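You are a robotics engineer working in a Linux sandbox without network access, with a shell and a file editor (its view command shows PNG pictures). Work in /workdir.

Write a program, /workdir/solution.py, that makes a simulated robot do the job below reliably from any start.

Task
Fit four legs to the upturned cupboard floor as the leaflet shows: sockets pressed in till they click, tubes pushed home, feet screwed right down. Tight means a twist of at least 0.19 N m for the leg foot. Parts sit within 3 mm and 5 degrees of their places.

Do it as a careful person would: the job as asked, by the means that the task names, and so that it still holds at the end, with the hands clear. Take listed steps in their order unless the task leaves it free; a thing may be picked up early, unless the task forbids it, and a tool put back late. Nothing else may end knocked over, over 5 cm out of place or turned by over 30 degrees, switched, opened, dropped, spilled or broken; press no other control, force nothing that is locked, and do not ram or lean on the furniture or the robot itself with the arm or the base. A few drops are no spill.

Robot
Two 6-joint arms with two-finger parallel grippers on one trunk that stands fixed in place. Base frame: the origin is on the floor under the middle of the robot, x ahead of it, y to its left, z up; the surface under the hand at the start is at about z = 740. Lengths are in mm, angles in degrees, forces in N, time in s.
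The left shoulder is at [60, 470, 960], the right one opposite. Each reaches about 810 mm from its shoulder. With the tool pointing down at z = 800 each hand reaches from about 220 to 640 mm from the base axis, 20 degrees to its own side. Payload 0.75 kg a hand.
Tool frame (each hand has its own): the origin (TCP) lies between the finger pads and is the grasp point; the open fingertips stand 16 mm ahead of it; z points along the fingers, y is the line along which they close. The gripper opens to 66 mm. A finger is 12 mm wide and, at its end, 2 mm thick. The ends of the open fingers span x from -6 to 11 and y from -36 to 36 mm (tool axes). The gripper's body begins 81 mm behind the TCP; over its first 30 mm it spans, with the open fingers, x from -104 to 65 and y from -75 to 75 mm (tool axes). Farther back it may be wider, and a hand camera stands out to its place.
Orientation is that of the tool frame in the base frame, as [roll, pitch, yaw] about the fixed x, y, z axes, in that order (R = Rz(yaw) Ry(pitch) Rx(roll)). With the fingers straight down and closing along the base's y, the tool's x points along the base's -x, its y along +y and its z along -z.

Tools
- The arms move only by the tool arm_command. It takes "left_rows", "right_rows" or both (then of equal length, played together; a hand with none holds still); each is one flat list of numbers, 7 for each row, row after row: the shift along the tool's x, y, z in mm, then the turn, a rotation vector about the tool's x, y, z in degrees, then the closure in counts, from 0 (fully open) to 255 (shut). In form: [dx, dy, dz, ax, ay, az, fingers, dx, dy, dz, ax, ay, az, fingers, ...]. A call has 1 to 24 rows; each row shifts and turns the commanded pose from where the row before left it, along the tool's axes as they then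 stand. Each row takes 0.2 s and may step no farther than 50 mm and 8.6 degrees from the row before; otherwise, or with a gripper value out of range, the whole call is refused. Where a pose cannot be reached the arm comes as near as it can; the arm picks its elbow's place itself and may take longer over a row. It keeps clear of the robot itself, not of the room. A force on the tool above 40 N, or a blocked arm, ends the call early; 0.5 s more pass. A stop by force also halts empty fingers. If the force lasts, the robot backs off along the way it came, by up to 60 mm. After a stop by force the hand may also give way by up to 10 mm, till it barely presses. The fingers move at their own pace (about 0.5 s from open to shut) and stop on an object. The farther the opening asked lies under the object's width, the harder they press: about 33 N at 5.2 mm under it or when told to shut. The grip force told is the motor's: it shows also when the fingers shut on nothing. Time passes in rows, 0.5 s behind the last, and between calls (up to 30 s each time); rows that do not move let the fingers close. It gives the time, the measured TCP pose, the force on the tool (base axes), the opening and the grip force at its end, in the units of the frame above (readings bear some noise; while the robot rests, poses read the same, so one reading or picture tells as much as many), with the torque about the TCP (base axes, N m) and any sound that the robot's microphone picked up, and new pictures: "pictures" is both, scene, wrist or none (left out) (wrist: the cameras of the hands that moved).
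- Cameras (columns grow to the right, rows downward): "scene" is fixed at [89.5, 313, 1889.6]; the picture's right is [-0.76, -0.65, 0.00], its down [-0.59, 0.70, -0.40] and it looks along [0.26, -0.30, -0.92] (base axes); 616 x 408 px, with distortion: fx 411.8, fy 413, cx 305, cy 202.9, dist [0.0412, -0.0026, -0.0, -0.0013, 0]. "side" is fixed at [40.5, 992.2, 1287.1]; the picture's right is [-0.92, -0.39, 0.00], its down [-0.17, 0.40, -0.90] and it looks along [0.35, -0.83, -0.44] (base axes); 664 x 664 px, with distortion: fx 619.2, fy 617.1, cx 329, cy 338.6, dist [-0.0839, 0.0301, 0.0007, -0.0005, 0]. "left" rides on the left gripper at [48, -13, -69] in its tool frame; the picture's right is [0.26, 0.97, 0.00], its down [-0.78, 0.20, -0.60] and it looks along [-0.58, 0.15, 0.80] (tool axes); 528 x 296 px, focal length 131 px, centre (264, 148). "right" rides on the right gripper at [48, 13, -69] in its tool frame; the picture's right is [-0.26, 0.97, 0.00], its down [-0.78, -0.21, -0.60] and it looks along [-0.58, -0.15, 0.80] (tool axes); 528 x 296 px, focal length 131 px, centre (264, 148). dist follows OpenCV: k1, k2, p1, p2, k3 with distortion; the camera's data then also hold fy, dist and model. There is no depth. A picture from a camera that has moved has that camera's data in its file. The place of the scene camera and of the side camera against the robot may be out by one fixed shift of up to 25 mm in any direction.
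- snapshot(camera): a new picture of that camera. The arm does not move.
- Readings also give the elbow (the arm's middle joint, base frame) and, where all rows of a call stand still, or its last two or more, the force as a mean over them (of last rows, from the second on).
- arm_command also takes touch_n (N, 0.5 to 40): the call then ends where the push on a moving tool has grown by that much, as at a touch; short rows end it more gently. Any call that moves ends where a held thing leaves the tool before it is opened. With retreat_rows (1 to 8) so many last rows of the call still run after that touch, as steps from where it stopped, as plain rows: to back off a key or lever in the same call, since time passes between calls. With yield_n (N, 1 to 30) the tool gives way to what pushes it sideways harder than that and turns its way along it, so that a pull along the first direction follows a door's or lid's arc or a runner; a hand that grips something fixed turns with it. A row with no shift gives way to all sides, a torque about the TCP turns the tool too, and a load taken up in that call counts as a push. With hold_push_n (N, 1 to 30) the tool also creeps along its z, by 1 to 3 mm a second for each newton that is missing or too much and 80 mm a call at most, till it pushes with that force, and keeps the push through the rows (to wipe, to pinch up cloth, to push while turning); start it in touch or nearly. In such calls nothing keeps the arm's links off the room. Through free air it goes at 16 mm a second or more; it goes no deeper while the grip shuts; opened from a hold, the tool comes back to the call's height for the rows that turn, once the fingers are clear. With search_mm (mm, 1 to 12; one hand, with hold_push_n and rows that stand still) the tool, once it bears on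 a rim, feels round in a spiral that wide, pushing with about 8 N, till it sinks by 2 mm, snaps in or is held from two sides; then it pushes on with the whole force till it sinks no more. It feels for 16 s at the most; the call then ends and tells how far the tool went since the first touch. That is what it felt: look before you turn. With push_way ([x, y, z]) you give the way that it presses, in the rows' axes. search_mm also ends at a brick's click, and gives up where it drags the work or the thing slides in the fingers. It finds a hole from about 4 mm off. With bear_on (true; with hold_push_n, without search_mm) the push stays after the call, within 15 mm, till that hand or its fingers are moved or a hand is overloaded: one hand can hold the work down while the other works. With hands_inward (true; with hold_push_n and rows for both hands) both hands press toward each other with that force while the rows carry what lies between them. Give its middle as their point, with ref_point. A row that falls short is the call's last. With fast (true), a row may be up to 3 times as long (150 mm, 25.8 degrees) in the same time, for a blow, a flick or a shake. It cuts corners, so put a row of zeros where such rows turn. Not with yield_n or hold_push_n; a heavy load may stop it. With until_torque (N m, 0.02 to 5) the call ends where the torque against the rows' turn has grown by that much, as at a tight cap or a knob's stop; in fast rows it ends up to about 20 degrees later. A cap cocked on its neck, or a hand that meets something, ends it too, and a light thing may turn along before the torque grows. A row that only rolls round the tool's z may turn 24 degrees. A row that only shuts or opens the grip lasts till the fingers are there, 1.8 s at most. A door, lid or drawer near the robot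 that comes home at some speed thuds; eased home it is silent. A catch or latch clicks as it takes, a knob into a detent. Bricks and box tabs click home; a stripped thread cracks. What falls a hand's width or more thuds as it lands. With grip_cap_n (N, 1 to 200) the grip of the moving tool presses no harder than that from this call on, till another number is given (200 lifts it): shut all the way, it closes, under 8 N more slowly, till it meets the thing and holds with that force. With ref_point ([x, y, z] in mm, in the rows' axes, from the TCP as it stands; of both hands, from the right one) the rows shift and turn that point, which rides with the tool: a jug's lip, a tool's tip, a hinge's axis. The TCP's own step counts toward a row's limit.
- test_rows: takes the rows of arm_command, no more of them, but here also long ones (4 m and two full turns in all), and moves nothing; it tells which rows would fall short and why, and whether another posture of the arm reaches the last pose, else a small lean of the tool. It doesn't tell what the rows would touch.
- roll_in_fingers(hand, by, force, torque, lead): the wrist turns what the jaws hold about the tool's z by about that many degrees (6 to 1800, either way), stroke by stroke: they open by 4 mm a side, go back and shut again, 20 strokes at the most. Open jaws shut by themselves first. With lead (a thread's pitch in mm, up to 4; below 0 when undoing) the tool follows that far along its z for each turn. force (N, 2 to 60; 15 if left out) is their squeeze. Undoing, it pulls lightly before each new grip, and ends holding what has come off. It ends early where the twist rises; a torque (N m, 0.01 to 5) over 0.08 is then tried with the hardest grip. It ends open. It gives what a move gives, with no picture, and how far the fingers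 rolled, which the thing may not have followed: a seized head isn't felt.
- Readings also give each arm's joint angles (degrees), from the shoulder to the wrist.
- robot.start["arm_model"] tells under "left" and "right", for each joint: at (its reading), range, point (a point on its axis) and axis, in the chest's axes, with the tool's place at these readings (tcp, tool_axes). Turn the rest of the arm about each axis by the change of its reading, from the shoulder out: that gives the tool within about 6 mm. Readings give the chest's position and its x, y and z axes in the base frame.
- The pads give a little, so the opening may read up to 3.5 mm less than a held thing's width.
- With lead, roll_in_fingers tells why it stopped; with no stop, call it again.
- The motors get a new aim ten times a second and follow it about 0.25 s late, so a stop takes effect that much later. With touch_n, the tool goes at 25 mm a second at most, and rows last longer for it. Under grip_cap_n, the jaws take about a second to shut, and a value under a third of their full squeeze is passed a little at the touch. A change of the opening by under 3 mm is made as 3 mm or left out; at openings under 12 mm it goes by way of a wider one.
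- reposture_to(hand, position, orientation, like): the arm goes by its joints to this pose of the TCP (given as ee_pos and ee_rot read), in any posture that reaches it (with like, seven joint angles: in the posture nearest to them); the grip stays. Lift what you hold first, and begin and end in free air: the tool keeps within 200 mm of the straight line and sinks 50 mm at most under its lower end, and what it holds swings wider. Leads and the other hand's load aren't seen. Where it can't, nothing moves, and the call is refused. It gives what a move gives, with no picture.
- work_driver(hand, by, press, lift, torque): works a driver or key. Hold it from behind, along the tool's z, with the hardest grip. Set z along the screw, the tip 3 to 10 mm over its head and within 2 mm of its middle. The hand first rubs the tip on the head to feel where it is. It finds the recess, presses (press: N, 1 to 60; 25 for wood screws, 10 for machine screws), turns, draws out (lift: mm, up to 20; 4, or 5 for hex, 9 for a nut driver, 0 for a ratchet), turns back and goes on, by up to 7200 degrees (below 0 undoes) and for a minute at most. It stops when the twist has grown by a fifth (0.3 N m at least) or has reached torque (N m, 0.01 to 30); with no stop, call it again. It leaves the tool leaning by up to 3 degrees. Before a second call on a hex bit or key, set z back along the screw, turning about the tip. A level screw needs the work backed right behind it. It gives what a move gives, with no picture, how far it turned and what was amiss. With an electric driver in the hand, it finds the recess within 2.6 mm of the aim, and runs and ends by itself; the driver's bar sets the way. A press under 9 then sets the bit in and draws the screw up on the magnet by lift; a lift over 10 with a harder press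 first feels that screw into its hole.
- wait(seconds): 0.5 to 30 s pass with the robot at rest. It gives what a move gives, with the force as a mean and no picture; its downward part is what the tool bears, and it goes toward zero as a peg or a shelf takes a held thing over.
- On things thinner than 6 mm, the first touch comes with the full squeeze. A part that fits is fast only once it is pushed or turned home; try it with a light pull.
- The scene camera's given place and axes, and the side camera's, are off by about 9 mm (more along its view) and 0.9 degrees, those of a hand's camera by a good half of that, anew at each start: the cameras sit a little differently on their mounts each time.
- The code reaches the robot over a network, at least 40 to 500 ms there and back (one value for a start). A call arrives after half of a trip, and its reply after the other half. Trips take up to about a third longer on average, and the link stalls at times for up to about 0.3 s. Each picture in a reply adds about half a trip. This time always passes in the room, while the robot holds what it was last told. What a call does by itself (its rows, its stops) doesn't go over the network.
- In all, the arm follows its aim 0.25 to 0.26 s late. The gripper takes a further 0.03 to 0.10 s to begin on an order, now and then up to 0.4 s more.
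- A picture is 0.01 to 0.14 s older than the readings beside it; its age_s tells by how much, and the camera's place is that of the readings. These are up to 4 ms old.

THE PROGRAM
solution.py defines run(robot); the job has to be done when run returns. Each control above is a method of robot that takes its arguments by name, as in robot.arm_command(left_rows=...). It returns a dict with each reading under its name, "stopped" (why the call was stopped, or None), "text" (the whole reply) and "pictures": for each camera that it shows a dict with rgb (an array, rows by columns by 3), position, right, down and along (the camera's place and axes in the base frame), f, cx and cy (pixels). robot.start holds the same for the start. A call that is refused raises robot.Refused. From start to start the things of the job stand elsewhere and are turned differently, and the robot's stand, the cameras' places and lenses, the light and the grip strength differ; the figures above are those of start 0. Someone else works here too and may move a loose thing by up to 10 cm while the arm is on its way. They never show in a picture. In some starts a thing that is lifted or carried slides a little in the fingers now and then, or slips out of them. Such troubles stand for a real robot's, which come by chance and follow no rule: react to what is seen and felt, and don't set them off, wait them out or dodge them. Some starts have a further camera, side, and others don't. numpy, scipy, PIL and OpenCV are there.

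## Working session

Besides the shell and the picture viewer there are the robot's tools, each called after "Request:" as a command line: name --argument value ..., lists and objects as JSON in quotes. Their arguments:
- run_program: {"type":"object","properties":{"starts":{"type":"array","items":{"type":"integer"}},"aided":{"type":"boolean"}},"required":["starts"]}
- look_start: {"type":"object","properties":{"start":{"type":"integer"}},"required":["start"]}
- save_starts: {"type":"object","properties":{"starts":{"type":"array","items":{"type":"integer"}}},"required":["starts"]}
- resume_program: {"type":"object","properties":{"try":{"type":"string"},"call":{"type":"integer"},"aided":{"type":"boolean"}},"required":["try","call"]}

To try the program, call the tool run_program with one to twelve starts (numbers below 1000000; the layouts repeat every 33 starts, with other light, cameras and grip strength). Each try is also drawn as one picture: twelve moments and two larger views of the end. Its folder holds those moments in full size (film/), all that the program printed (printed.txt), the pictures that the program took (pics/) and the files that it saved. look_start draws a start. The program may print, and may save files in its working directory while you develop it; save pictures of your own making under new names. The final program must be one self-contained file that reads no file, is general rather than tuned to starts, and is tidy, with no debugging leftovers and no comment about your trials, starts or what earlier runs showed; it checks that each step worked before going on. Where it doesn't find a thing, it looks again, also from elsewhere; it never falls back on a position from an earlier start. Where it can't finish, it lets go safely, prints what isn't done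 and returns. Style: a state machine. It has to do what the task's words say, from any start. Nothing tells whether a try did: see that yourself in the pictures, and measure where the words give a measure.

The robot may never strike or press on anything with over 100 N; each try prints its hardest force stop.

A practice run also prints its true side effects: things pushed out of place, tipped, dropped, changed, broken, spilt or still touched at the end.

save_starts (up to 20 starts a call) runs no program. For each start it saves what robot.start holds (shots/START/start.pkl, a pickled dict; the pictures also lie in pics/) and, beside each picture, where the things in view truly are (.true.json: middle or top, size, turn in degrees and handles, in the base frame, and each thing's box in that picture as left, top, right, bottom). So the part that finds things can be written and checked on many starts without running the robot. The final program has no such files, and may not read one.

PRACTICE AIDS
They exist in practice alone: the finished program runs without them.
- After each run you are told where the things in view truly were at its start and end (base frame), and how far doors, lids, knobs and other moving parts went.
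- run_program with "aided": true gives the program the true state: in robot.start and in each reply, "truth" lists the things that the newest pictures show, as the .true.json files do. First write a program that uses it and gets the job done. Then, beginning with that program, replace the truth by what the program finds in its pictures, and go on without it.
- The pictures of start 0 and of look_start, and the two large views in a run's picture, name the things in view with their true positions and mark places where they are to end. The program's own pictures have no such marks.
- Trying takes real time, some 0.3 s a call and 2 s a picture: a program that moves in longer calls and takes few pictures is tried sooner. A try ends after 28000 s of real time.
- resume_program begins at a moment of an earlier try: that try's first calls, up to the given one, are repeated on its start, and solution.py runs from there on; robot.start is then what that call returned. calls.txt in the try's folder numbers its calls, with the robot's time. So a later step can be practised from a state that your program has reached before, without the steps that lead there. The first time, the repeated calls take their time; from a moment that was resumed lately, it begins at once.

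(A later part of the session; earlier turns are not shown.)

```bash
cd /workdir && grep -n "===\|!!!" runs/028_start13/log.txt | cut -c1-170 | head -12; awk '/=== SLIDE/{f=1} f{print; n++} n>50{exit}' runs/028_start13/log.txt | cut -c1-200
```

```text
1:=== PREPARE call 0 t 0 
75:=== SURVEY call 51 t 113 
127:=== CHOOSE call 85 t 183 
128:=== SLIDE call 85 t 183 (array([365.5,  72.6]), array([460.5,  72.6]))
153:=== CHOOSE call 105 t 238 
154:=== PICK call 105 t 238 left sock(542.1,472.2,756.5 t0.0) pitch 0 open 60 -> hole 2
171:=== FIT call 117 t 263 
182:!!! TROUBLE the panel is not where it was
183:=== RECOVER call 121 t 274 
192:=== SET_DOWN call 127 t 283 
204:=== CHOOSE call 136 t 302 
205:=== PICK call 136 t 302 left sock(401.0,80.4,775.9 t0.0) pitch 0 open 60 -> hole 2
=== SLIDE call 85 t 183 (array([365.5,  72.6]), array([460.5,  72.6]))
  86  192.7 r travel<park                P   75.9 -214.1 1063.7 z  -0.1  -0.3 q6    0 F   1.3   5.8   3.8 M -0.02 e [ 0.3 -0.9  0.1  0.1 -0.0 -0.4] g 66.0  
  87  193.8 r anchor<park                P   76.0 -214.8 1062.9 z  -0.1  -0.4 q6    0 F   1.7   5.7   3.0 M -0.02 e [ 0.3 -0.8 -0.1  0.1  0.0 -0.4] g 66.0  
  88  197.2 l travel<go                  P  429.4   75.1 988.7 z  -0.1   0.3 q6   -5 F -12.4  14.6  -6.0 M -0.08 e [-0.0 -0.2 -1.4 -0.1  0.2 -0.2] g 66.0  
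  89  198.3 l look<look_at               P  429.5   75.0 988.8 z  -0.1   0.3 q6   -5 F -11.8  13.3  -5.4 M -0.09 e [-0.0 -0.3 -1.2 -0.1  0.1 -0.2] g 66.0  
       TRUE pane(460,59,758.0 t0 y-90)
       see_panel 0.0s (array([463.5,  72.9, 757.5]), array([ 0.2, -0.1,  0.7]))
  90  200.1 l rest<open                  P  429.6   74.8 988.9 z  -0.1   0.3 q6   -5 F -10.5  11.7  -4.7 M -0.10 e [-0.0 -0.4 -1.0 -0.1 -0.0 -0.2] g 66.0  
  91  202.2 l travel<go                  P  462.8   59.1 816.3 z   0.3  -0.2 q6   -5 F   1.6  -2.7   3.0 M -0.01 e [ 0.2 -0.4 -0.4 -0.1 -0.1 -0.2] g 66.0  
  92  204.8 l hook<settle                P  463.6   63.8 774.6 z  -0.5   0.3 q6   -5 F  -2.9   1.9   2.7 M  0.09 e [ 0.1 -0.6 -0.3  0.1 -0.0  0.1] g 66.0  
  93  208.0 l hook<settle                P  463.9   60.2 782.6 z   0.3  -0.2 q6   -5 F   2.3  -3.1   2.3 M  0.01 e [ 0.2 -0.4 -0.6  0.1  0.4  0.1] g 66.0  
  94  210.2 l advance<slide_panel        P  463.6   60.6 772.0 z   0.1  -0.0 q6   -5 F  -3.2   3.7   7.6 M -0.02 e [ 0.2 -0.3 -0.3  0.1 -0.3  0.1] g 66.0  
  95  212.8 l press<slide_panel          P  463.8   60.7 771.8 z  -0.1  -0.1 q6   -5 F  -3.5   3.6  17.2 M -0.02 e [0.1 1.3 0.5 0.3 0.2 0.1] g 66.0  
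  96  214.8 l press<slide_panel          P  463.8   60.7 771.8 z  -0.2  -0.1 q6   -5 F  -6.0   5.9  19.8 M -0.04 e [ 0.1  1.5  0.9  0.4  0.0 -0.0] g 66.0  
  97  220.1 l drag<slide_panel           P  388.8   68.1 771.7 z  -0.7   0.5 q6  -12 F  12.8  -5.9  14.6 M  0.09 e [-4.0 -0.9  4.9 -0.7 -1.4 -0.9] g 65.1  
  98  222.0 l drag<slide_panel           P  374.9   68.3 771.8 z  -0.8   0.5 q6  -13 F  13.3  -5.3  14.7 M  0.05 e [-2.8  0.7  1.8 -0.6  0.0  0.1] g 65.1  
  99  224.4 l advance<slide_panel        P  374.2   68.1 771.9 z  -0.5   0.7 q6  -14 F   9.0   5.9  14.8 M -0.04 e [-4.0  0.8  0.4 -1.1  0.2 -0.2] g 64.5  
 100  226.7 l advance<slide_panel        P  373.7   68.0 771.9 z  -0.7   1.1 q6  -15 F   7.6  10.5  23.7 M -0.09 e [-5.2  1.8  0.7 -1.2 -0.0 -0.6] g 64.2  
 101  228.6 l advance<slide_panel        P  373.0   68.0 772.3 z  -0.6   1.4 q6  -16 F   8.7  15.0  25.7 M -0.18 e [-6.2  2.0  0.4 -1.5 -0.0 -0.7] g 63.6  
 102  232.2 l relax<slide_panel          P  371.4   64.8 772.3 z  -0.8   1.3 q6  -16 F   3.0  -4.0  -1.3 M -0.03 e [ 0.2 -1.2 -0.5  0.2  0.3 -0.1] g 66.0  
 103  234.7 l advance<slide_panel        P  370.7   66.2 809.4 z  -1.4   2.1 q6  -16 F  -0.4   1.4  -4.3 M  0.05 e [ 0.1 -2.3 -0.5  0.2 -0.3 -0.1] g 66.0  
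 104  236.6 l travel<go                  P  336.6   75.7 977.7 z  -0.9   1.0 q6   -5 F   3.6  -4.7  -0.9 M  0.13 e [-0.4 -1.6 -1.1  0.1  0.2  0.2] g 66.0  
 105  237.7 l look<look_at               P  336.5   75.6 978.1 z  -0.8   0.9 q6   -5 F   4.3  -5.6  -0.9 M  0.10 e [-0.4 -1.6 -1.1  0.1  0.3  0.2] g 66.0  
       TRUE pane(456,60,758.0 t0 y-90)
       see_panel 0.1s (array([358.0,  73.0, 756.9]), array([ 0.3, -0.0, -0.2]))
=== CHOOSE call 105 t 238 
=== PICK call 105 t 238 left sock(542.1,472.2,756.5 t0.0) pitch 0 open 60 -> hole 2
 106  239.4 l rest<open                  P  336.4   75.1 978.5 z  -0.7   0.8 q6   -5 F   4.4  -6.3  -0.7 M  0.07 e [-0.3 -1.6 -1.1  0.1  0.3  0.3] g 60.0  
 107  242.9 l travel<go                  P  543.7  471.7 832.3 z   0.8  -0.1 q6   -5 F   1.6  -0.7   2.5 M  0.04 e [ 0.0 -0.4 -0.5  0.1  0.5  0.2] g 60.0  
 108  244.0 l look<approach              P  543.5  471.7 832.1 z   0.7  -0.1 q6   -5 F   0.7  -0.0   2.9 M  0.05 e [ 0.0 -0.5 -0.4  0.1  0.4  0.2] g 60.0  
       TRUE sock(540,467,760.5 t0 y-135) pane(456,60,758.0 t0 y-90)
       find_parts 0.2s sock(542.4,472.9,756.9 t0.3)
 109  246.9 l hook<settle                P  541.0  472.0 798.8 z  -0.3   0.1 q6   -5 F   1.4  -0.3   3.4 M  0.08 e [ 0.3 -0.3 -0.4  0.1  0.4  0.2] g 60.0  
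 110  248.0 l look<pick                  P  540.7  472.1 798.6 z  -0.4   0.1 q6   -5 F   1.9  -0.6   2.9 M  0.11 e [ 0.3 -0.4 -0.3  0.1  0.3  0.2] g 60.0  
       TRUE sock(540,467,760.5 t0 y-135) pane(456,60,758.0 t0 y-90)
       align_part sock(542.6,473.1,757.2 t1.0) 66 1.00
 111  249.8 l trim<settle                P  541.1  473.5 795.8 z  -0.2   0.2 q6   -5 F  -0.2  -0.6   1.9 M  0.14 e [ 0.2 -0.6 -0.5  0.4  0.3  0.2] g 60.0  
 112  251.3 l trim<settle                P  540.9  473.8 795.7 z  -0.3   0.2 q6   -4 F  -4.7  -0.1   1.9 M  0.09 e [ 0.2 -0.6 -0.5  0.3 -0.3  0.1] g 60.0  
 113  254.0 l hook<settle                P  546.8  473.6 803.3 z   0.9   0.1 q6   -5 F   1.5   0.8   3.0 M  0.08 e [ 0.2 -0.4 -0.1  0.2  0.1  0.1] g 60.0  
 114  256.4 l hook<settle                P  542.1  474.0 797.6 z  -0.4   0.1 q6   -4 F  -1.4  -0.7   1.5 M -0.01 e [ 0.1 -0.7  0.0  0.1 -0.1 -0.1] g 60.0  
 115  258.5 l advance<pick               P  541.2  473.9 774.6 z  -0.5   0.1 q6   -5 F  -0.9   0.6   2.7 M  0.05 e [ 0.1 -0.6 -0.2  0.1 -0.1 -0.0] g 60.0  
 116  260.6 l rest<shut                  P  541.4  474.1 774.2 z  -0.4   0.1 q6   -5 F   0.6   0.1   4.1 M  0.05 e [ 0.1 -0.7 -0.2  0.1  0.1 -0.0] g 38.1  
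 117  263.1 l advance<pick               P  541.0  474.2 802.3 z  -0.8   0.1 q6   -5 F  -0.6  -0.8  -6.4 M  0.00 e [ 0.1 -2.1 -1.0  0.0  0.2  0.0] g 38.1  
=== FIT call 117 t 263 
 118  267.5 l travel<go                  P  445.6  218.3 822.9 z   0.4  -0.7 q6   67 F   1.2  -1.0   2.8 M  0.12 e [-0.0 -0.5 -0.2 -0.0  0.2  0.6] g 38.1  
 119  268.6 l look<aim_at_seat           P  445.4  218.4 822.6 z   0.5  -0.6 q6   67 F   1.5  -0.6   2.9 M  0.12 e [ 0.0 -0.5 -0.3 -0.2  0.2  0.7] g 38.1  
       TRUE sock(442,214,808.0 t1 y121) pane(456,60,758.0 t0 y-90)
       see_load 0.0s (array([-1.6, -0.2, 17.3]), array([0.4, 0.0]), 'sock(445.0,216.8,805.2 t1.0)', 'share 1.00')
       see_panel 0.1s (array([329.7,  74.0, 757.7]), array([ 0.1, -0.1,  0.4]))
 120  272.4 l hook<settle                P  413.0  221.6 801.5 z  -0.3   0.3 q6   65 F   1.2  -1.9   2.6 M  0.07 e [ 0.0 -0.5 -0.1  0.4  0.1 -0.1] g 38.1  
 121  273.6 l look<aim_at_seat           P  412.8  221.8 801.3 z  -0.3   0.4 q6   65 F   0.5  -1.6   2.8 M  0.08 e [ 0.1 -0.5 -0.1  0.3  0.1  0.0] g 38.1  
```

```bash
cd /workdir && grep -n "===\|!!!" runs/028_start9/log.txt | cut -c1-130 | head -40; awk '/=== FIT/{f=1} f{print; n++} n>32{exit}' runs/028_start9/log.txt | cut -c1-230
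```

```text
1:=== PREPARE call 0 t 0 
75:=== SURVEY call 51 t 110 
121:=== CHOOSE call 81 t 172 
122:=== SLIDE call 81 t 172 (array([422.2,  13.3]), array([502.2,  12.6]))
146:=== CHOOSE call 100 t 223 
147:=== PICK call 100 t 223 left sock(385.0,351.8,758.2 t0.0) pitch 0 open 60 -> hole 0
162:=== FIT call 110 t 244 
189:!!! TROUBLE the socket did not click
190:=== RECOVER call 130 t 281 
199:=== SET_DOWN call 136 t 290 
211:=== CHOOSE call 145 t 309 
212:=== PICK call 145 t 309 left sock(440.3,121.2,775.8 t0.0) pitch 0 open 60 -> hole 0
227:=== FIT call 155 t 327 
253:!!! TROUBLE the socket did not click
254:=== RECOVER call 174 t 361 
263:=== SET_DOWN call 180 t 369 
274:=== CHOOSE call 188 t 386 
275:=== PICK call 188 t 386 left sock(442.6,119.3,775.9 t0.0) pitch 0 open 60 -> hole 2
292:=== FIT call 200 t 406 
298:!!! TROUBLE the panel is not where it was
299:=== RECOVER call 202 t 409 
308:=== SET_DOWN call 208 t 418 
319:=== CHOOSE call 216 t 434 
320:=== PICK call 216 t 434 left sock(442.9,119.8,776.2 t0.0) pitch 0 open 60 -> hole 2
336:=== FIT call 227 t 454 
411:!!! TROUBLE the socket does not find its seat
412:=== RECOVER call 277 t 556 
421:=== SET_DOWN call 283 t 564 
432:=== CHOOSE call 291 t 581 
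433:=== SLIDE call 291 t 581 (array([422.2,  13.3]), array([497.7,  12.8]))
434:=== PICK call 291 t 581 left sock(421.5,79.5,776.0 t0.0) pitch 0 open 60 -> sock(460.0,540.0,760.5 t0.0)
449:=== SET_DOWN call 301 t 599 
460:=== CHOOSE call 309 t 618 
461:=== SLIDE call 309 t 618 (array([422.2,  13.3]), array([497.7,  12.8]))
484:=== CHOOSE call 327 t 662 
485:=== PICK call 327 t 662 left sock(605.1,340.6,757.3 t0.0) pitch 0 open 60 -> hole 2
499:=== CHOOSE call 334 t 676 
500:=== PICK call 334 t 676 left sock(463.0,541.1,757.5 t0.0) pitch 0 open 60 -> hole 2
517:=== FIT call 346 t 699 
545:!!! TROUBLE the socket did not click
=== FIT call 110 t 244 
 111  246.9 l travel<go                  P  355.7  155.9 823.0 z   0.0  -0.2 q6   -4 F  -5.8   6.9   0.9 M -0.12 e [-0.1 -0.2 -0.9  0.1 -0.0 -0.4] g 39.1  
 112  248.0 l look<aim_at_seat           P  355.8  155.7 823.1 z   0.0  -0.2 q6   -4 F  -6.1   6.6   0.7 M -0.12 e [-0.1 -0.3 -0.8  0.1 -0.1 -0.4] g 39.1  
       TRUE sock(360,163,808.0 t1 y-141) pane(505,10,758.0 t0 y-90)
       see_load 0.0s (array([ 0.6, -0.3, 17.7]), array([0.4, 0.1]), 'sock(355.2,155.9,805.5 t0.7)', 'share 1.00')
       see_panel 0.0s (array([438.8,  12.9, 762.8]), array([-0.0, -0.6, -0.7]))
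 113  250.4 l hook<settle                P  358.1  155.6 807.0 z  -0.2   0.2 q6   -5 F   0.3  -2.0   2.4 M  0.10 e [ 0.2 -0.5  0.2  0.3 -0.3  0.1] g 39.1  
 114  252.9 l hook<settle                P  356.3  159.5 809.1 z  -0.0   0.5 q6   -5 F   0.8  -1.0   2.0 M  0.07 e [ 0.2 -0.3  0.0  0.1 -0.2  0.3] g 39.1  
 115  254.0 l look<aim_at_seat           P  356.1  159.7 808.8 z  -0.0   0.5 q6   -5 F   1.0  -1.7   2.8 M  0.07 e [ 0.2 -0.3 -0.1  0.1 -0.1  0.4] g 39.1  
       TRUE sock(360,167,794.0 t1 y-141) pane(505,10,758.0 t0 y-90)
       see_load 0.0s (array([ 0.6, -0.3, 17.6]), array([0.7, 0.2]), 'sock(355.4,160.0,791.2 t0.4)', 'share 1.00')
       see_panel 0.0s (array([438.9,  12.8, 762.3]), array([ 0.1, -0.5, -0.6]))
 116  255.6 l trim<settle                P  355.3  159.1 808.1 z  -0.3   0.3 q6   -5 F   0.2  -1.6   2.7 M  0.07 e [ 0.1 -0.3 -0.1  0.1 -0.3  0.2] g 39.1  
 117  257.1 l trim<settle                P  356.1  159.3 807.3 z   0.0   0.2 q6   -4 F   1.0  -1.4   2.5 M  0.00 e [ 0.1 -0.4 -0.2 -0.0 -0.1  0.0] g 39.1  
 118  259.6 l advance<insert             P  356.9  158.6 792.9 z   0.1   0.2 q6   -4 F   0.8  -0.8   2.9 M -0.06 e [ 0.1 -0.3 -0.0 -0.1 -0.2  0.1] g 39.1  
 119  261.4 l press<fit_socket           P  351.9  163.9 782.2 z  -1.0   1.4 q6   -5 F   0.1  -0.3   2.2 M  0.06 e [ 0.1 -0.3 -0.2 -0.1 -0.1  0.2] g 39.1  
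 120  263.2 l press<fit_socket           P  352.3  163.5 779.3 z  -0.9   1.3 q6   -4 F  -3.4   3.0  16.2 M  0.10 e [ 0.1  0.6 -0.1 -0.1 -1.0  0.1] g 38.8  
 121  265.1 l press<fit_socket           P  352.9  162.7 778.2 z  -0.7   0.9 q6   -4 F  -6.6   5.5  22.4 M  0.12 e [ 0.1  1.1 -0.0 -0.0 -0.8  0.1] g 39.1  
 122  266.9 l press<fit_socket           P  352.9  162.6 778.1 z  -0.7   0.9 q6   -4 F  -3.6   2.6  27.0 M  0.16 e [ 0.1  1.7  0.3 -0.0 -0.9  0.1] g 39.1  
 123  268.8 l press<fit_socket           P  352.8  162.6 777.9 z  -0.6   1.0 q6   -5 F  -6.6   5.7  33.2 M  0.17 e [ 0.2  2.6  0.7 -0.2 -0.9  0.1] g 39.1  
 124  270.6 l press<fit_socket           P  352.8  162.6 777.8 z  -0.5   1.1 q6   -5 F  -3.4   1.3  38.5 M  0.24 e [ 0.2  2.8  0.8 -0.3 -0.9  0.3] g 39.1  
 125  271.8 l shove<fit_socket           P  352.6  162.7 778.2 z  -0.7   1.1 q6   -4 F  -2.5   3.0   2.1 M  0.06 e [ 0.2  4.1  1.5 -0.2 -1.1  0.1] g 39.1  stopped in row 2 (left hand): the force on the tool passed its limit at 45 
 126  274.3 l press<fit_socket           P  353.8  162.6 778.1 z  -0.3   1.0 q6   -5 F   1.9  -2.3  15.5 M  0.07 e [ 0.0  1.6  0.9 -0.4  0.3  0.1] g 39.1  
 127  276.1 l press<fit_socket           P  353.8  162.6 778.0 z  -0.3   1.0 q6   -5 F   2.6  -3.7  20.2 M  0.17 e [ 0.0  2.0  1.1 -0.4  0.3  0.0] g 39.1  
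 128  278.0 l press<fit_socket           P  353.8  162.6 777.9 z  -0.3   1.0 q6   -5 F   2.1  -2.2  29.7 M  0.07 e [ 0.0  3.3  1.8 -0.4  0.3  0.0] g 39.1  
 129  279.9 l press<fit_socket           P  353.8  162.6 777.9 z  -0.2   1.0 q6   -5 F   3.6  -3.6  37.5 M  0.06 e [ 0.0  3.8  1.9 -0.5  0.4  0.0] g 39.1  
 130  281.0 l shove<fit_socket           P  353.7  162.7 778.2 z  -0.4   0.9 q6   -4 F  -1.8   1.5   2.7 M  0.06 e [-0.0  6.3  3.2 -0.4  0.2 -0.1] g 39.1  stopped in row 2 (left hand): the force on the tool passed its limit at 49 
!!! TROUBLE the socket did not click
=== RECOVER call 130 t 281 
 131  282.5 l relax<get_clear            P  354.6  162.3 779.0 z  -0.1   0.7 q6   -4 F   3.0  -3.1  -3.6 M  0.00 e [-0.0 -0.8 -0.3 -0.0  0.2 -0.0] g 39.1  
 132  283.8 l rest<get_clear             P  354.6  162.2 779.2 z  -0.1   0.7 q6   -4 F   2.9  -2.9  -4.6 M  0.03 e [-0.0 -0.8 -0.3 -0.0  0.2 -0.0] g 39.1  
 133  285.2 l travel<get_clear           P  352.8  163.8 816.0 z  -0.2   0.8 q6   -4 F  -0.4   0.6  -4.8 M  0.04 e [ 0.0 -1.0 -1.0  0.0  0.6  0.1] g 39.1  
 134  286.2 l anchor<get_clear           P  352.1  164.4 816.3 z  -0.5   1.0 q6   -4 F  -3.2   4.3  -0.6 M  0.03 e [ 0.0 -0.9 -0.9  0.1  0.2  0.1] g 39.1  
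```

```bash
cd /workdir && grep -n "===\|!!!" runs/028_start26/log.txt | cut -c1-150 | head -50
```

```text
1:=== PREPARE call 0 t 0 
75:=== SURVEY call 51 t 98 
119:=== CHOOSE call 80 t 152 
120:=== PICK call 80 t 152 left sock(564.7,441.1,762.5 t0.0) pitch 0 open 60 -> hole 2
138:=== FIT call 93 t 183 
156:=== CHOOSE call 104 t 204 
157:=== PICK call 104 t 204 left sock(472.5,488.3,761.0 t0.0) pitch 0 open 60 -> hole 0
173:=== FIT call 115 t 226 
199:=== CHOOSE call 134 t 260 
200:=== PICK call 134 t 260 left sock(360.0,487.6,758.8 t29.6) pitch 0 open 60 -> hole 1
215:=== FIT call 144 t 277 
280:=== CHOOSE call 190 t 361 
281:=== SLIDE call 190 t 361 (array([344.4, 194.2]), array([512.1, 168.0]))
282:=== PICK call 190 t 361 right tube(345.0,-28.5,799.1 t0.0) pitch 0 open 54 -> tube(420.0,-380.0,800.0 t0.0)
297:!!! TROUBLE the fingers did not get down around the tube
298:=== RECOVER call 200 t 381 
316:=== CHOOSE call 211 t 395 
317:=== SLIDE call 211 t 395 (array([344.4, 194.2]), array([504.7, 170.6]))
318:=== PICK call 211 t 395 right tube(345.3,-27.0,796.8 t0.0) pitch 0 open 54 -> tube(420.0,-380.0,800.0 t0.0)
333:=== SET_DOWN call 221 t 415 
344:=== CHOOSE call 229 t 430 
345:=== SLIDE call 229 t 430 (array([344.4, 194.2]), array([504.7, 170.6]))
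367:=== CHOOSE call 246 t 470 
368:=== PICK call 246 t 470 left sock(723.1,433.5,760.4 t0.0) pitch 30 open 60 -> sock(540.0,320.0,760.5 t0.0)
382:=== SET_DOWN call 255 t 487 
393:!!! TROUBLE stopped in row 4 (left hand): the force on the tool passed its limit at 43 N (the readings are from after the stop); the commanded pos
394:=== RECOVER call 263 t 502 
403:=== SET_DOWN call 269 t 511 
414:!!! TROUBLE stopped in row 7 (left hand): the force on the tool passed its limit at 40 N (the readings are from after the stop); the commanded pos
415:=== RECOVER call 277 t 530 
424:=== SET_DOWN call 283 t 538 
435:!!! TROUBLE stopped in row 7 (left hand): the force on the tool passed its limit at 41 N (the readings are from after the stop); the commanded pos
436:=== RECOVER call 291 t 556 
445:=== SET_DOWN call 297 t 565 
456:!!! TROUBLE stopped in row 7 (left hand): the force on the tool passed its limit at 43 N (the readings are from after the stop); the commanded pos
457:=== RECOVER call 305 t 582 
466:=== SET_DOWN call 311 t 591 
477:!!! TROUBLE stopped in row 6 (left hand): the force on the tool passed its limit at 40 N (the readings are from after the stop); the commanded pos
```

```bash
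cd /workdir && sed -n '138,156p;215,297p' runs/028_start26/log.txt | cut -c1-175
```

```text
=== FIT call 93 t 183 
  94  186.8 l travel<go                  P  592.8  312.9 821.7 z  -1.0  -2.1 q6   92 F -14.5   4.5   0.9 M  0.10 e [-0.1 -0.9 -0.4 -0.2 -0.3  0.4] g 38.9  
  95  187.6 l look<aim_at_seat           P  592.9  312.9 821.7 z  -1.0  -2.1 q6   92 F -13.7   3.7   0.6 M  0.12 e [-0.1 -0.9 -0.3 -0.2 -0.4  0.4] g 38.9  
       TRUE sock(592,319,802.5 t1 y172) pane(510,159,758.0 t0 y-90)
       see_load 0.0s (array([ 3.1, -0.2, 19.6]), array([-2.5,  0.1]), 'sock(593.2,315.3,802.0 t0.6)', 'share 1.00')
       see_panel 0.0s (array([511.7, 167.5, 758.8]), array([-0.1,  0.0, -0.2]))
  96  190.2 l hook<settle                P  597.2  308.4 806.7 z  -0.1  -2.6 q6   93 F   0.5   0.1   2.8 M  0.10 e [ 0.2 -0.4 -0.5 -0.1  0.2  0.1] g 38.9  
  97  191.1 l look<aim_at_seat           P  597.1  308.5 806.4 z  -0.1  -2.6 q6   93 F   0.6  -0.7   2.2 M  0.07 e [ 0.2 -0.4 -0.5 -0.1  0.3  0.1] g 38.9  
       TRUE sock(596,315,787.0 t2 y171) pane(510,159,758.0 t0 y-90)
       see_load 0.0s (array([ 3.2, -0.2, 19.5]), array([-2.4,  0.2]), 'sock(597.6,310.8,786.8 t0.4)', 'share 1.00')
       see_panel 0.0s (array([511.4, 166.9, 759.1]), array([-0.3,  0.2, -0.4]))
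  98  193.5 l advance<insert             P  596.8  309.1 793.8 z  -0.3  -2.6 q6   93 F  -3.2   0.0   8.4 M  0.10 e [ 0.2 -0.1 -0.3 -0.1 -0.4  0.1] g 38.9  
  99  195.1 l press<fit_socket           P  596.7  308.9 790.8 z  -0.3  -2.6 q6   93 F   5.2  -2.5   7.9 M  0.08 e [ 0.3  0.4 -0.1 -0.0  0.6  0.2] g 38.9  
 100  196.8 l press<fit_socket           P  596.7  309.3 789.8 z  -0.4  -2.5 q6   93 F  -2.6   0.0  12.4 M  0.04 e [ 0.2  1.0  0.3 -0.0  0.2  0.2] g 38.9  
 101  198.5 l press<fit_socket           P  596.6  308.7 785.0 z  -0.5  -2.5 q6   93 F  -4.2  -0.0  18.6 M  0.05 e [ 0.3  1.6  1.0 -0.0  0.4  0.2] g 38.9 snap 
 102  200.8 l relax<let_go               P  596.6  308.4 785.1 z  -0.8  -2.4 q6   93 F -11.6   2.8  -1.2 M  0.02 e [-0.0 -1.2 -0.5 -0.2 -0.1 -0.1] g 38.9  
 103  202.0 l rest<open                  P  597.3  308.1 784.8 z  -0.6  -2.5 q6   93 F  -0.3   0.0  -0.6 M  0.03 e [-0.0 -1.2 -0.4 -0.2  0.1 -0.1] g 58.1  
 104  204.3 l advance<let_go             P  595.3  310.6 824.7 z  -1.3  -2.4 q6   93 F   0.2  -1.0  -4.8 M -0.06 e [ 0.3 -2.1 -1.3 -0.1  0.3 -0.3] g 58.1  
=== CHOOSE call 104 t 204 
=== FIT call 144 t 277 
 145  282.4 l travel<go                  P  444.5   48.3 850.3 z  -1.9  -0.5 q6  -33 F -11.7  12.9   0.2 M -0.07 e [-3.6  2.1 -0.7  1.9 -3.8 -0.5] g 38.7  
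 146  283.6 l travel<go                  P  428.7   21.1 823.7 z   0.4  -0.2 q6  -34 F  -4.7   3.1   2.6 M  0.03 e [ 0.0 -1.3  0.7  0.0 -0.5 -0.1] g 38.7  
 147  284.5 l look<aim_at_seat           P  428.6   21.6 822.5 z   0.3  -0.1 q6  -34 F  -4.7   5.2   1.2 M  0.01 e [ 0.0 -1.4  0.6  0.0 -0.5 -0.1] g 38.7  
       TRUE sock(425,24,804.0 t3 y-33) pane(510,159,758.0 t0 y-90)
       see_load 0.0s (array([ 0.6,  0.2, 20.2]), array([-2.1, -0.1]), 'sock(428.2,21.9,802.3 t1.8)', 'share 1.00')
       see_panel 0.0s (array([512.1, 168.7, 757.7]), array([-0.1, -0.3, -0.1]))
 148  287.7 l hook<settle                P  424.6   24.9 803.6 z   1.8  -0.5 q6  -35 F   1.4  -2.9   0.9 M  0.12 e [ 0.3 -0.8 -0.1  0.1 -0.0  0.5] g 38.7  
 149  288.6 l look<aim_at_seat           P  424.6   25.1 803.4 z   1.7  -0.5 q6  -35 F   2.0  -3.1   2.1 M  0.10 e [ 0.2 -0.8 -0.0  0.2 -0.1  0.4] g 38.7  
       TRUE sock(422,27,785.0 t4 y-33) pane(510,159,758.0 t0 y-90)
       see_load 0.0s (array([ 0.6,  0.2, 20.3]), array([-3.1, -0.2]), 'sock(424.7,25.3,783.1 t1.3)', 'share 1.00')
       see_panel 0.0s (array([512.4, 168.3, 756.2]), array([-0.1, -0.0, -0.1]))
 150  291.2 l hook<settle                P  426.5   22.6 806.0 z   3.0  -1.0 q6  -35 F   0.3  -1.4   2.1 M -0.14 e [ 0.3 -0.8  0.2  0.2 -0.3 -0.3] g 38.7  
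 151  292.4 l trim<settle                P  425.7   24.4 804.7 z   2.9  -0.5 q6  -35 F  -0.2   0.1   1.9 M -0.05 e [ 0.3 -0.8  0.0  0.2 -0.2 -0.4] g 38.7  
 152  293.7 l trim<settle                P  427.1   24.2 802.6 z   3.2  -0.7 q6  -35 F   1.0  -1.3   1.4 M -0.08 e [ 0.3 -0.9 -0.1 -0.1 -0.1 -0.2] g 38.7  
 153  295.0 l trim<settle                P  426.4   23.9 801.5 z   3.1  -0.8 q6  -35 F   1.5  -1.5   0.9 M -0.06 e [ 0.3 -0.9 -0.3 -0.3  0.1 -0.1] g 38.7  
 154  297.0 l advance<insert             P  427.3   22.7 795.1 z   3.2  -1.2 q6  -35 F   0.7  -0.6   4.7 M -0.07 e [ 0.2 -0.6  0.0 -0.2 -0.3 -0.2] g 38.7  
 155  299.3 l advance<insert             P  425.2   24.2 805.6 z   2.5  -0.6 q6  -35 F  -0.2  -1.1  -4.5 M -0.04 e [ 0.2 -2.3 -1.1  0.0  0.1 -0.1] g 38.7  
 156  300.2 l look<aim_at_seat           P  425.4   24.1 806.1 z   2.6  -0.7 q6  -35 F  -0.2  -0.7  -5.2 M -0.02 e [ 0.2 -2.3 -1.1 -0.0  0.1 -0.1] g 38.7  
       TRUE sock(423,26,788.0 t4 y-33) pane(510,159,758.0 t0 y-90)
       see_load 0.0s (array([ 0.6,  0.2, 20.3]), array([-3.6, -0.2]), 'sock(425.8,24.2,785.8 t0.9)', 'share 1.00')
       see_panel 0.0s (array([512.3, 168.1, 756.8]), array([-0.1, -0.1, -0.2]))
 157  302.8 l hook<settle                P  427.0   22.2 810.5 z   4.0  -1.6 q6  -35 F  -1.0   1.6   1.6 M -0.02 e [ 0.3 -0.7 -0.6  0.0  0.1  0.0] g 38.7  
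 158  304.9 l hook<settle                P  427.3   22.2 807.7 z   3.7  -1.5 q6  -35 F   1.3  -2.6   2.4 M -0.08 e [ 0.3 -0.4 -0.5  0.1  0.3 -0.0] g 38.7  
 159  306.2 l trim<settle                P  425.1   25.4 805.0 z   3.0  -0.5 q6  -35 F  -4.6   5.8   1.1 M -0.10 e [ 0.3 -0.8 -0.3 -0.0 -0.1 -0.0] g 38.7  
 160  307.4 l trim<settle                P  425.3   24.8 803.1 z   3.0  -0.6 q6  -35 F  -8.3  10.2   1.2 M -0.12 e [ 0.3 -1.0 -0.3 -0.2 -0.6  0.1] g 38.7  
 161  308.7 l trim<settle                P  427.6   21.7 803.5 z   3.7  -1.6 q6  -35 F   1.4  -1.3   0.9 M -0.13 e [ 0.2 -0.8 -0.5 -0.2  0.1  0.0] g 38.7  
 162  310.8 l advance<insert             P  428.5   20.7 797.2 z   4.0  -2.0 q6  -35 F  -4.7   4.3   7.0 M -0.12 e [ 0.2 -0.1 -0.5 -0.1 -0.1  0.1] g 38.5  
 163  313.1 l advance<insert             P  426.9   21.7 805.3 z   3.2  -1.5 q6  -35 F   0.2  -1.4  -4.6 M  0.11 e [ 0.2 -2.3 -1.2  0.1  0.2 -0.0] g 38.5  
 164  313.9 l look<aim_at_seat           P  427.3   21.5 806.0 z   3.2  -1.5 q6  -35 F   0.6  -1.6  -4.8 M  0.06 e [ 0.2 -2.4 -0.9  0.1  0.0 -0.0] g 38.5  
       TRUE sock(425,23,788.0 t5 y-33) pane(510,159,758.0 t0 y-90)
       see_load 0.0s (array([ 0.6,  0.2, 20.2]), array([-3.6, -0.2]), 'sock(427.9,21.3,785.7 t0.4)', 'share 1.00')
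       see_panel 0.0s (array([512.3, 168.2, 756.2]), array([-0.2, -0.1, -0.2]))
 165  316.5 l hook<settle                P  427.9   24.1 808.4 z   3.7  -1.2 q6  -35 F -10.2  12.7   0.3 M -0.09 e [ 0.2 -0.9 -0.6  0.2 -0.3  0.1] g 38.5  
 166  318.8 l hook<settle                P  429.7   22.1 806.6 z   4.2  -1.8 q6  -35 F   3.2  -2.7   2.0 M -0.07 e [ 0.2 -0.3 -1.2 -0.0  0.8  0.0] g 38.5  
 167  320.0 l trim<settle                P  426.6   25.9 804.0 z   3.2  -0.6 q6  -35 F  -4.5   5.4   1.1 M -0.11 e [ 0.2 -0.6 -1.2 -0.2  0.4 -0.1] g 38.5  
 168  321.3 l trim<settle                P  427.2   23.2 804.2 z   3.2  -1.2 q6  -35 F  -9.6  11.8   1.0 M -0.07 e [ 0.2 -0.9 -0.6  0.1 -0.4 -0.0] g 38.5  
 169  322.6 l trim<settle                P  429.6   22.9 804.1 z   3.8  -1.2 q6  -35 F  -3.0   3.2   1.0 M  0.01 e [ 0.2 -1.0 -0.4 -0.0 -0.2 -0.1] g 38.5  
 170  324.7 l advance<insert             P  431.0   21.3 796.7 z   4.2  -1.8 q6  -35 F  -1.5   2.8   5.7 M -0.08 e [ 0.2 -0.3 -0.3 -0.0 -0.2  0.0] g 38.5  
 171  326.9 l advance<insert             P  429.9   23.1 806.3 z   3.9  -1.2 q6  -36 F  -0.3  -2.7  -4.9 M  0.04 e [ 0.2 -2.1 -1.7 -0.1  0.5  0.3] g 38.5  
 172  327.8 l look<aim_at_seat           P  430.1   23.0 806.7 z   3.9  -1.2 q6  -36 F   0.7  -1.2  -5.0 M  0.07 e [ 0.1 -2.1 -1.5 -0.1  0.4  0.3] g 38.5  
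       TRUE sock(428,24,789.0 t5 y-32) pane(510,159,758.0 t0 y-90)
       see_load 0.0s (array([ 0.6,  0.1, 20.2]), array([-3.6, -0.2]), 'sock(430.9,22.9,786.4 t0.4)', 'share 1.00')
       see_panel 0.0s (array([512.2, 168.4, 756.4]), array([-0.1, -0.1, -0.1]))
 173  330.2 l hook<settle                P  428.7   22.7 812.7 z   4.0  -1.9 q6  -36 F   0.8  -2.0   3.0 M  0.05 e [ 0.2 -0.6 -0.3 -0.0  0.0  0.4] g 38.5  
 174  331.9 l hook<settle                P  427.1   26.0 803.3 z   3.6  -1.1 q6  -36 F  -2.4   3.2   2.6 M  0.02 e [ 0.1 -0.5 -0.7 -0.1  0.4  0.3] g 38.5  
 175  334.0 l advance<insert             P  428.1   24.9 795.9 z   3.8  -1.3 q6  -36 F   3.0  -3.9  10.5 M  0.00 e [ 0.1 -0.1 -0.1 -0.1 -0.3  0.3] g 38.5  
 176  336.2 l advance<insert             P  426.9   26.2 804.1 z   3.3  -0.5 q6  -36 F  -0.8  -0.1  -4.3 M  0.03 e [ 0.2 -2.3 -0.9 -0.2  0.0  0.4] g 38.5  
 177  337.1 l look<aim_at_seat           P  427.0   26.1 804.5 z   3.2  -0.6 q6  -36 F   0.5  -0.6  -4.6 M  0.02 e [ 0.1 -2.3 -0.9 -0.1  0.0  0.3] g 38.5  
       TRUE sock(425,28,786.0 t4 y-32) pane(510,159,758.0 t0 y-90)
       see_load 0.0s (array([ 0.7,  0.1, 20.1]), array([-3.7, -0.3]), 'sock(427.5,26.2,784.4 t0.6)', 'share 1.00')
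       see_panel 0.0s (array([512.1, 168.0, 758.8]), array([ 0.7, -0.0, -0.2]))
 178  339.7 l hook<settle                P  424.1   21.2 809.8 z   3.8  -1.8 q6  -36 F   1.9  -3.7   1.5 M  0.02 e [ 0.3 -0.9 -0.1  0.1  0.0  0.1] g 38.5  
 179  341.8 l hook<settle                P  425.1   25.9 805.5 z   3.6  -1.2 q6  -36 F  -3.7   3.3   1.6 M -0.02 e [ 0.2 -0.4 -0.9  0.2  0.4 -0.1] g 38.5  
 180  343.1 l trim<settle                P  424.3   25.4 804.6 z   3.4  -1.4 q6  -36 F  -1.7   1.2   1.6 M -0.03 e [ 0.2 -0.4 -1.0 -0.1  0.4 -0.1] g 38.5  
 181  344.3 l trim<settle                P  423.9   26.0 803.7 z   3.3  -1.2 q6  -36 F  -6.0   7.1   1.0 M -0.07 e [ 0.2 -0.6 -0.9 -0.2 -0.0 -0.1] g 38.5  
 182  345.6 l trim<settle                P  424.7   25.4 803.8 z   3.4  -1.3 q6  -36 F  -7.9   9.6   1.2 M -0.12 e [ 0.2 -0.6 -0.8 -0.3 -0.3 -0.1] g 38.5  
 183  347.7 l advance<insert             P  425.9   23.9 793.8 z   3.6  -1.6 q6  -36 F  -7.1  10.3   2.7 M -0.12 e [ 0.1 -0.5 -0.3 -0.1 -0.6 -0.1] g 38.5  
 184  350.0 l press<fit_socket           P  426.3   23.8 789.5 z   3.3  -1.5 q6  -36 F  -5.2   6.6  11.7 M -0.07 e [ 0.1  0.4  0.6 -0.2 -0.3 -0.0] g 38.5  
 185  351.6 l press<fit_socket           P  426.4   23.7 789.0 z   3.3  -1.5 q6  -36 F  -0.4   0.4  14.3 M -0.07 e [ 0.1  0.6  0.8 -0.2 -0.8  0.1] g 38.5  
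 186  353.3 l press<fit_socket           P  427.0   24.1 787.7 z   3.5  -1.8 q6  -36 F   1.3  -1.4  20.9 M  0.05 e [ 0.0  1.8  0.6 -0.2 -0.0  0.1] g 38.5  
 187  355.0 l press<fit_socket           P  428.2   24.6 783.7 z   3.6  -2.0 q6  -36 F  -2.9   4.0  23.6 M  0.02 e [-0.1  2.5  0.9 -0.2  0.6  0.2] g 38.5 snap 
 188  357.9 l relax<let_go               P  428.0   24.1 783.5 z   3.5  -2.0 q6  -36 F   2.4  -3.2   0.1 M -0.03 e [-0.1 -1.3 -1.0 -0.1 -0.3  0.2] g 38.5  
 189  359.2 l rest<open                  P  429.8   22.0 783.8 z   3.9  -2.5 q6  -36 F   3.1  -3.6  -0.9 M  0.00 e [-0.1 -1.4 -0.9 -0.1  0.3  0.2] g 58.3  
 190  361.4 l advance<let_go             P  425.8   23.1 828.9 z   3.8  -2.4 q6  -36 F   4.1  -4.9  -4.3 M -0.05 e [-0.3 -2.1 -1.1 -0.1  0.2  0.4] g 58.3  
=== CHOOSE call 190 t 361 
=== SLIDE call 190 t 361 (array([344.4, 194.2]), array([512.1, 168.0]))
=== PICK call 190 t 361 right tube(345.0,-28.5,799.1 t0.0) pitch 0 open 54 -> tube(420.0,-380.0,800.0 t0.0)
 191  366.2 l travel<park                P   66.8  210.7 1055.4 z  -0.8  -1.7 q6   -1 F  -0.1  -5.2   3.0 M  0.10 e [ 0.1 -1.3 -0.2 -0.0  0.7  1.0] g 58.3  
 192  367.1 l anchor<park                P   66.6  213.8 1057.7 z  -0.8  -1.8 q6   -0 F  -1.3  -7.1   2.6 M  0.08 e [ 0.1 -0.6 -0.3 -0.0  0.3  0.5] g 58.3  
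 193  368.4 r rest<open                  P   69.5 -217.3 1058.6 z  -0.2   0.1 q6   -0 F  -0.4   1.5   0.5 M -0.08 e [-0.1 -0.5 -0.5  0.1 -0.1 -0.1] g 53.9  
 194  371.3 r travel<go                  P  343.2  -30.4 895.9 z  -0.1  -0.3 q6   -5 F  -7.9 -11.1  -1.3 M -0.10 e [-0.1 -0.7 -1.3  0.0  0.5 -0.1] g 53.9  
 195  372.2 r look<approach              P  343.3  -30.2 896.0 z  -0.1  -0.3 q6   -5 F  -7.4 -10.7  -0.6 M -0.05 e [-0.1 -0.8 -1.2  0.0  0.4 -0.1] g 53.9  
       TRUE tube(346,-27,800.0 t0 y-168) pane(510,159,758.0 t0 y-90)
       find_parts 0.2s tube(345.6,-27.4,797.2 t0.6)
 196  374.8 r hook<settle                P  348.7  -25.8 873.1 z   0.1   0.2 q6   -6 F   1.7   1.4   2.7 M  0.05 e [ 0.3 -0.7  0.4  0.1 -0.5  0.2] g 53.9  
 197  377.1 r hook<settle                P  344.5  -28.2 867.2 z  -0.2   0.1 q6   -5 F  -1.0  -1.8   1.6 M  0.13 e [ 0.3 -0.6 -0.2 -0.1 -0.1  0.0] g 53.9  
 198  377.9 r look<pick                  P  344.4  -28.2 867.0 z  -0.2   0.1 q6   -5 F  -1.0  -2.3   1.9 M  0.09 e [ 0.3 -0.6 -0.2 -0.1 -0.0  0.0] g 53.9  
       TRUE tube(346,-27,800.0 t0 y-168) pane(510,159,758.0 t0 y-90)
       align_part tube(346.1,-27.0,797.0 t0.6) 86 1.00
 199  379.3 r trim<settle                P  345.8  -27.2 864.4 z   0.3   0.3 q6   -5 F  -0.9  -1.5   1.4 M -0.09 e [ 0.3 -0.8 -0.4 -0.3  0.2  0.0] g 53.9  
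 200  381.2 r advance<pick               P  346.3  -25.9 846.9 z   0.5   0.6 q6   -5 F   0.4   2.2   3.1 M -0.11 e [ 0.3 -0.4 -0.1 -0.4 -0.1  0.1] g 53.9  
!!! TROUBLE the fingers did not get down around the tube
```

```bash
cd /workdir && python3 rv.py 028_26 147 172 95 97 && sed -n '200,214p' runs/028_start26/log.txt | cut -c1-175
```

```text
=== PICK call 134 t 260 left sock(360.0,487.6,758.8 t29.6) pitch 0 open 60 -> hole 1
 135  261.0 l rest<open                  P  422.7  314.7 828.7 z   7.3  -2.0 q6   -8 F   2.4  -0.7  -4.5 M  0.02 e [-0.2 -1.4 -0.5 -0.3  0.0  0.5] g 58.3  
 136  264.7 l travel<go                  P  353.9  522.1 823.9 z   4.2 -27.9 q6  -21 F  -4.1  -3.0   2.1 M  0.02 e [ 0.1 -0.3 -0.7  0.0  0.1  0.0] g 58.3  
 137  265.6 l look<approach              P  354.0  522.2 823.9 z   4.2 -27.9 q6  -21 F  -3.6  -2.7   2.7 M -0.03 e [ 0.1 -0.3 -0.7  0.0  0.0  0.0] g 58.3  
       TRUE sock(359,489,761.0 t29 y49) pane(510,159,758.0 t0 y-90)
       find_parts 0.2s sock(362.6,486.0,758.2 t31.2)
 138  268.1 l hook<settle                P  360.8  510.5 795.4 z   4.2 -28.9 q6  -17 F   1.2   1.3   3.5 M  0.00 e [-0.1  0.1 -0.4 -0.1  0.6  0.1] g 58.3  
 139  269.0 l look<pick                  P  360.7  510.4 795.3 z   4.2 -28.9 q6  -17 F   0.8   1.4   3.3 M  0.03 e [-0.1  0.1 -0.4 -0.1  0.6  0.1] g 58.3  
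       TRUE sock(359,489,761.0 t29 y49) pane(510,159,758.0 t0 y-90)
       align_part sock(362.8,486.2,758.3 t31.5) 64 0.96
 140  270.4 l trim<settle                P  357.3  507.5 794.6 z   3.3 -29.9 q6  -17 F  -3.5  -1.1   1.5 M  0.00 e [-0.2 -0.4 -0.4 -0.1  0.2  0.0] g 58.3  
 141  271.7 l trim<settle                P  359.2  507.3 794.3 z   3.8 -29.9 q6  -17 F  -2.8  -0.7   3.1 M -0.02 e [-0.2 -0.4 -0.5 -0.1 -0.1 -0.0] g 58.3  
 142  273.9 l advance<pick               P  365.1  497.1 775.3 z   4.4 -29.5 q6  -15 F   0.2   1.1   3.1 M -0.04 e [-0.1 -0.2  0.0 -0.2  0.0  0.7] g 58.3  
 143  275.2 l rest<shut                  P  364.9  496.8 775.3 z   4.4 -29.5 q6  -15 F  -0.6   0.4   3.3 M  0.05 e [-0.1 -0.2 -0.0 -0.2  0.0  0.7] g 39.4  
 144  277.1 l advance<pick               P  363.7  496.6 805.7 z   4.6 -29.4 q6  -20 F   5.9   3.5  -4.6 M -0.03 e [-0.2 -1.0 -0.4  0.2  0.6 -0.3] g 39.2  
```

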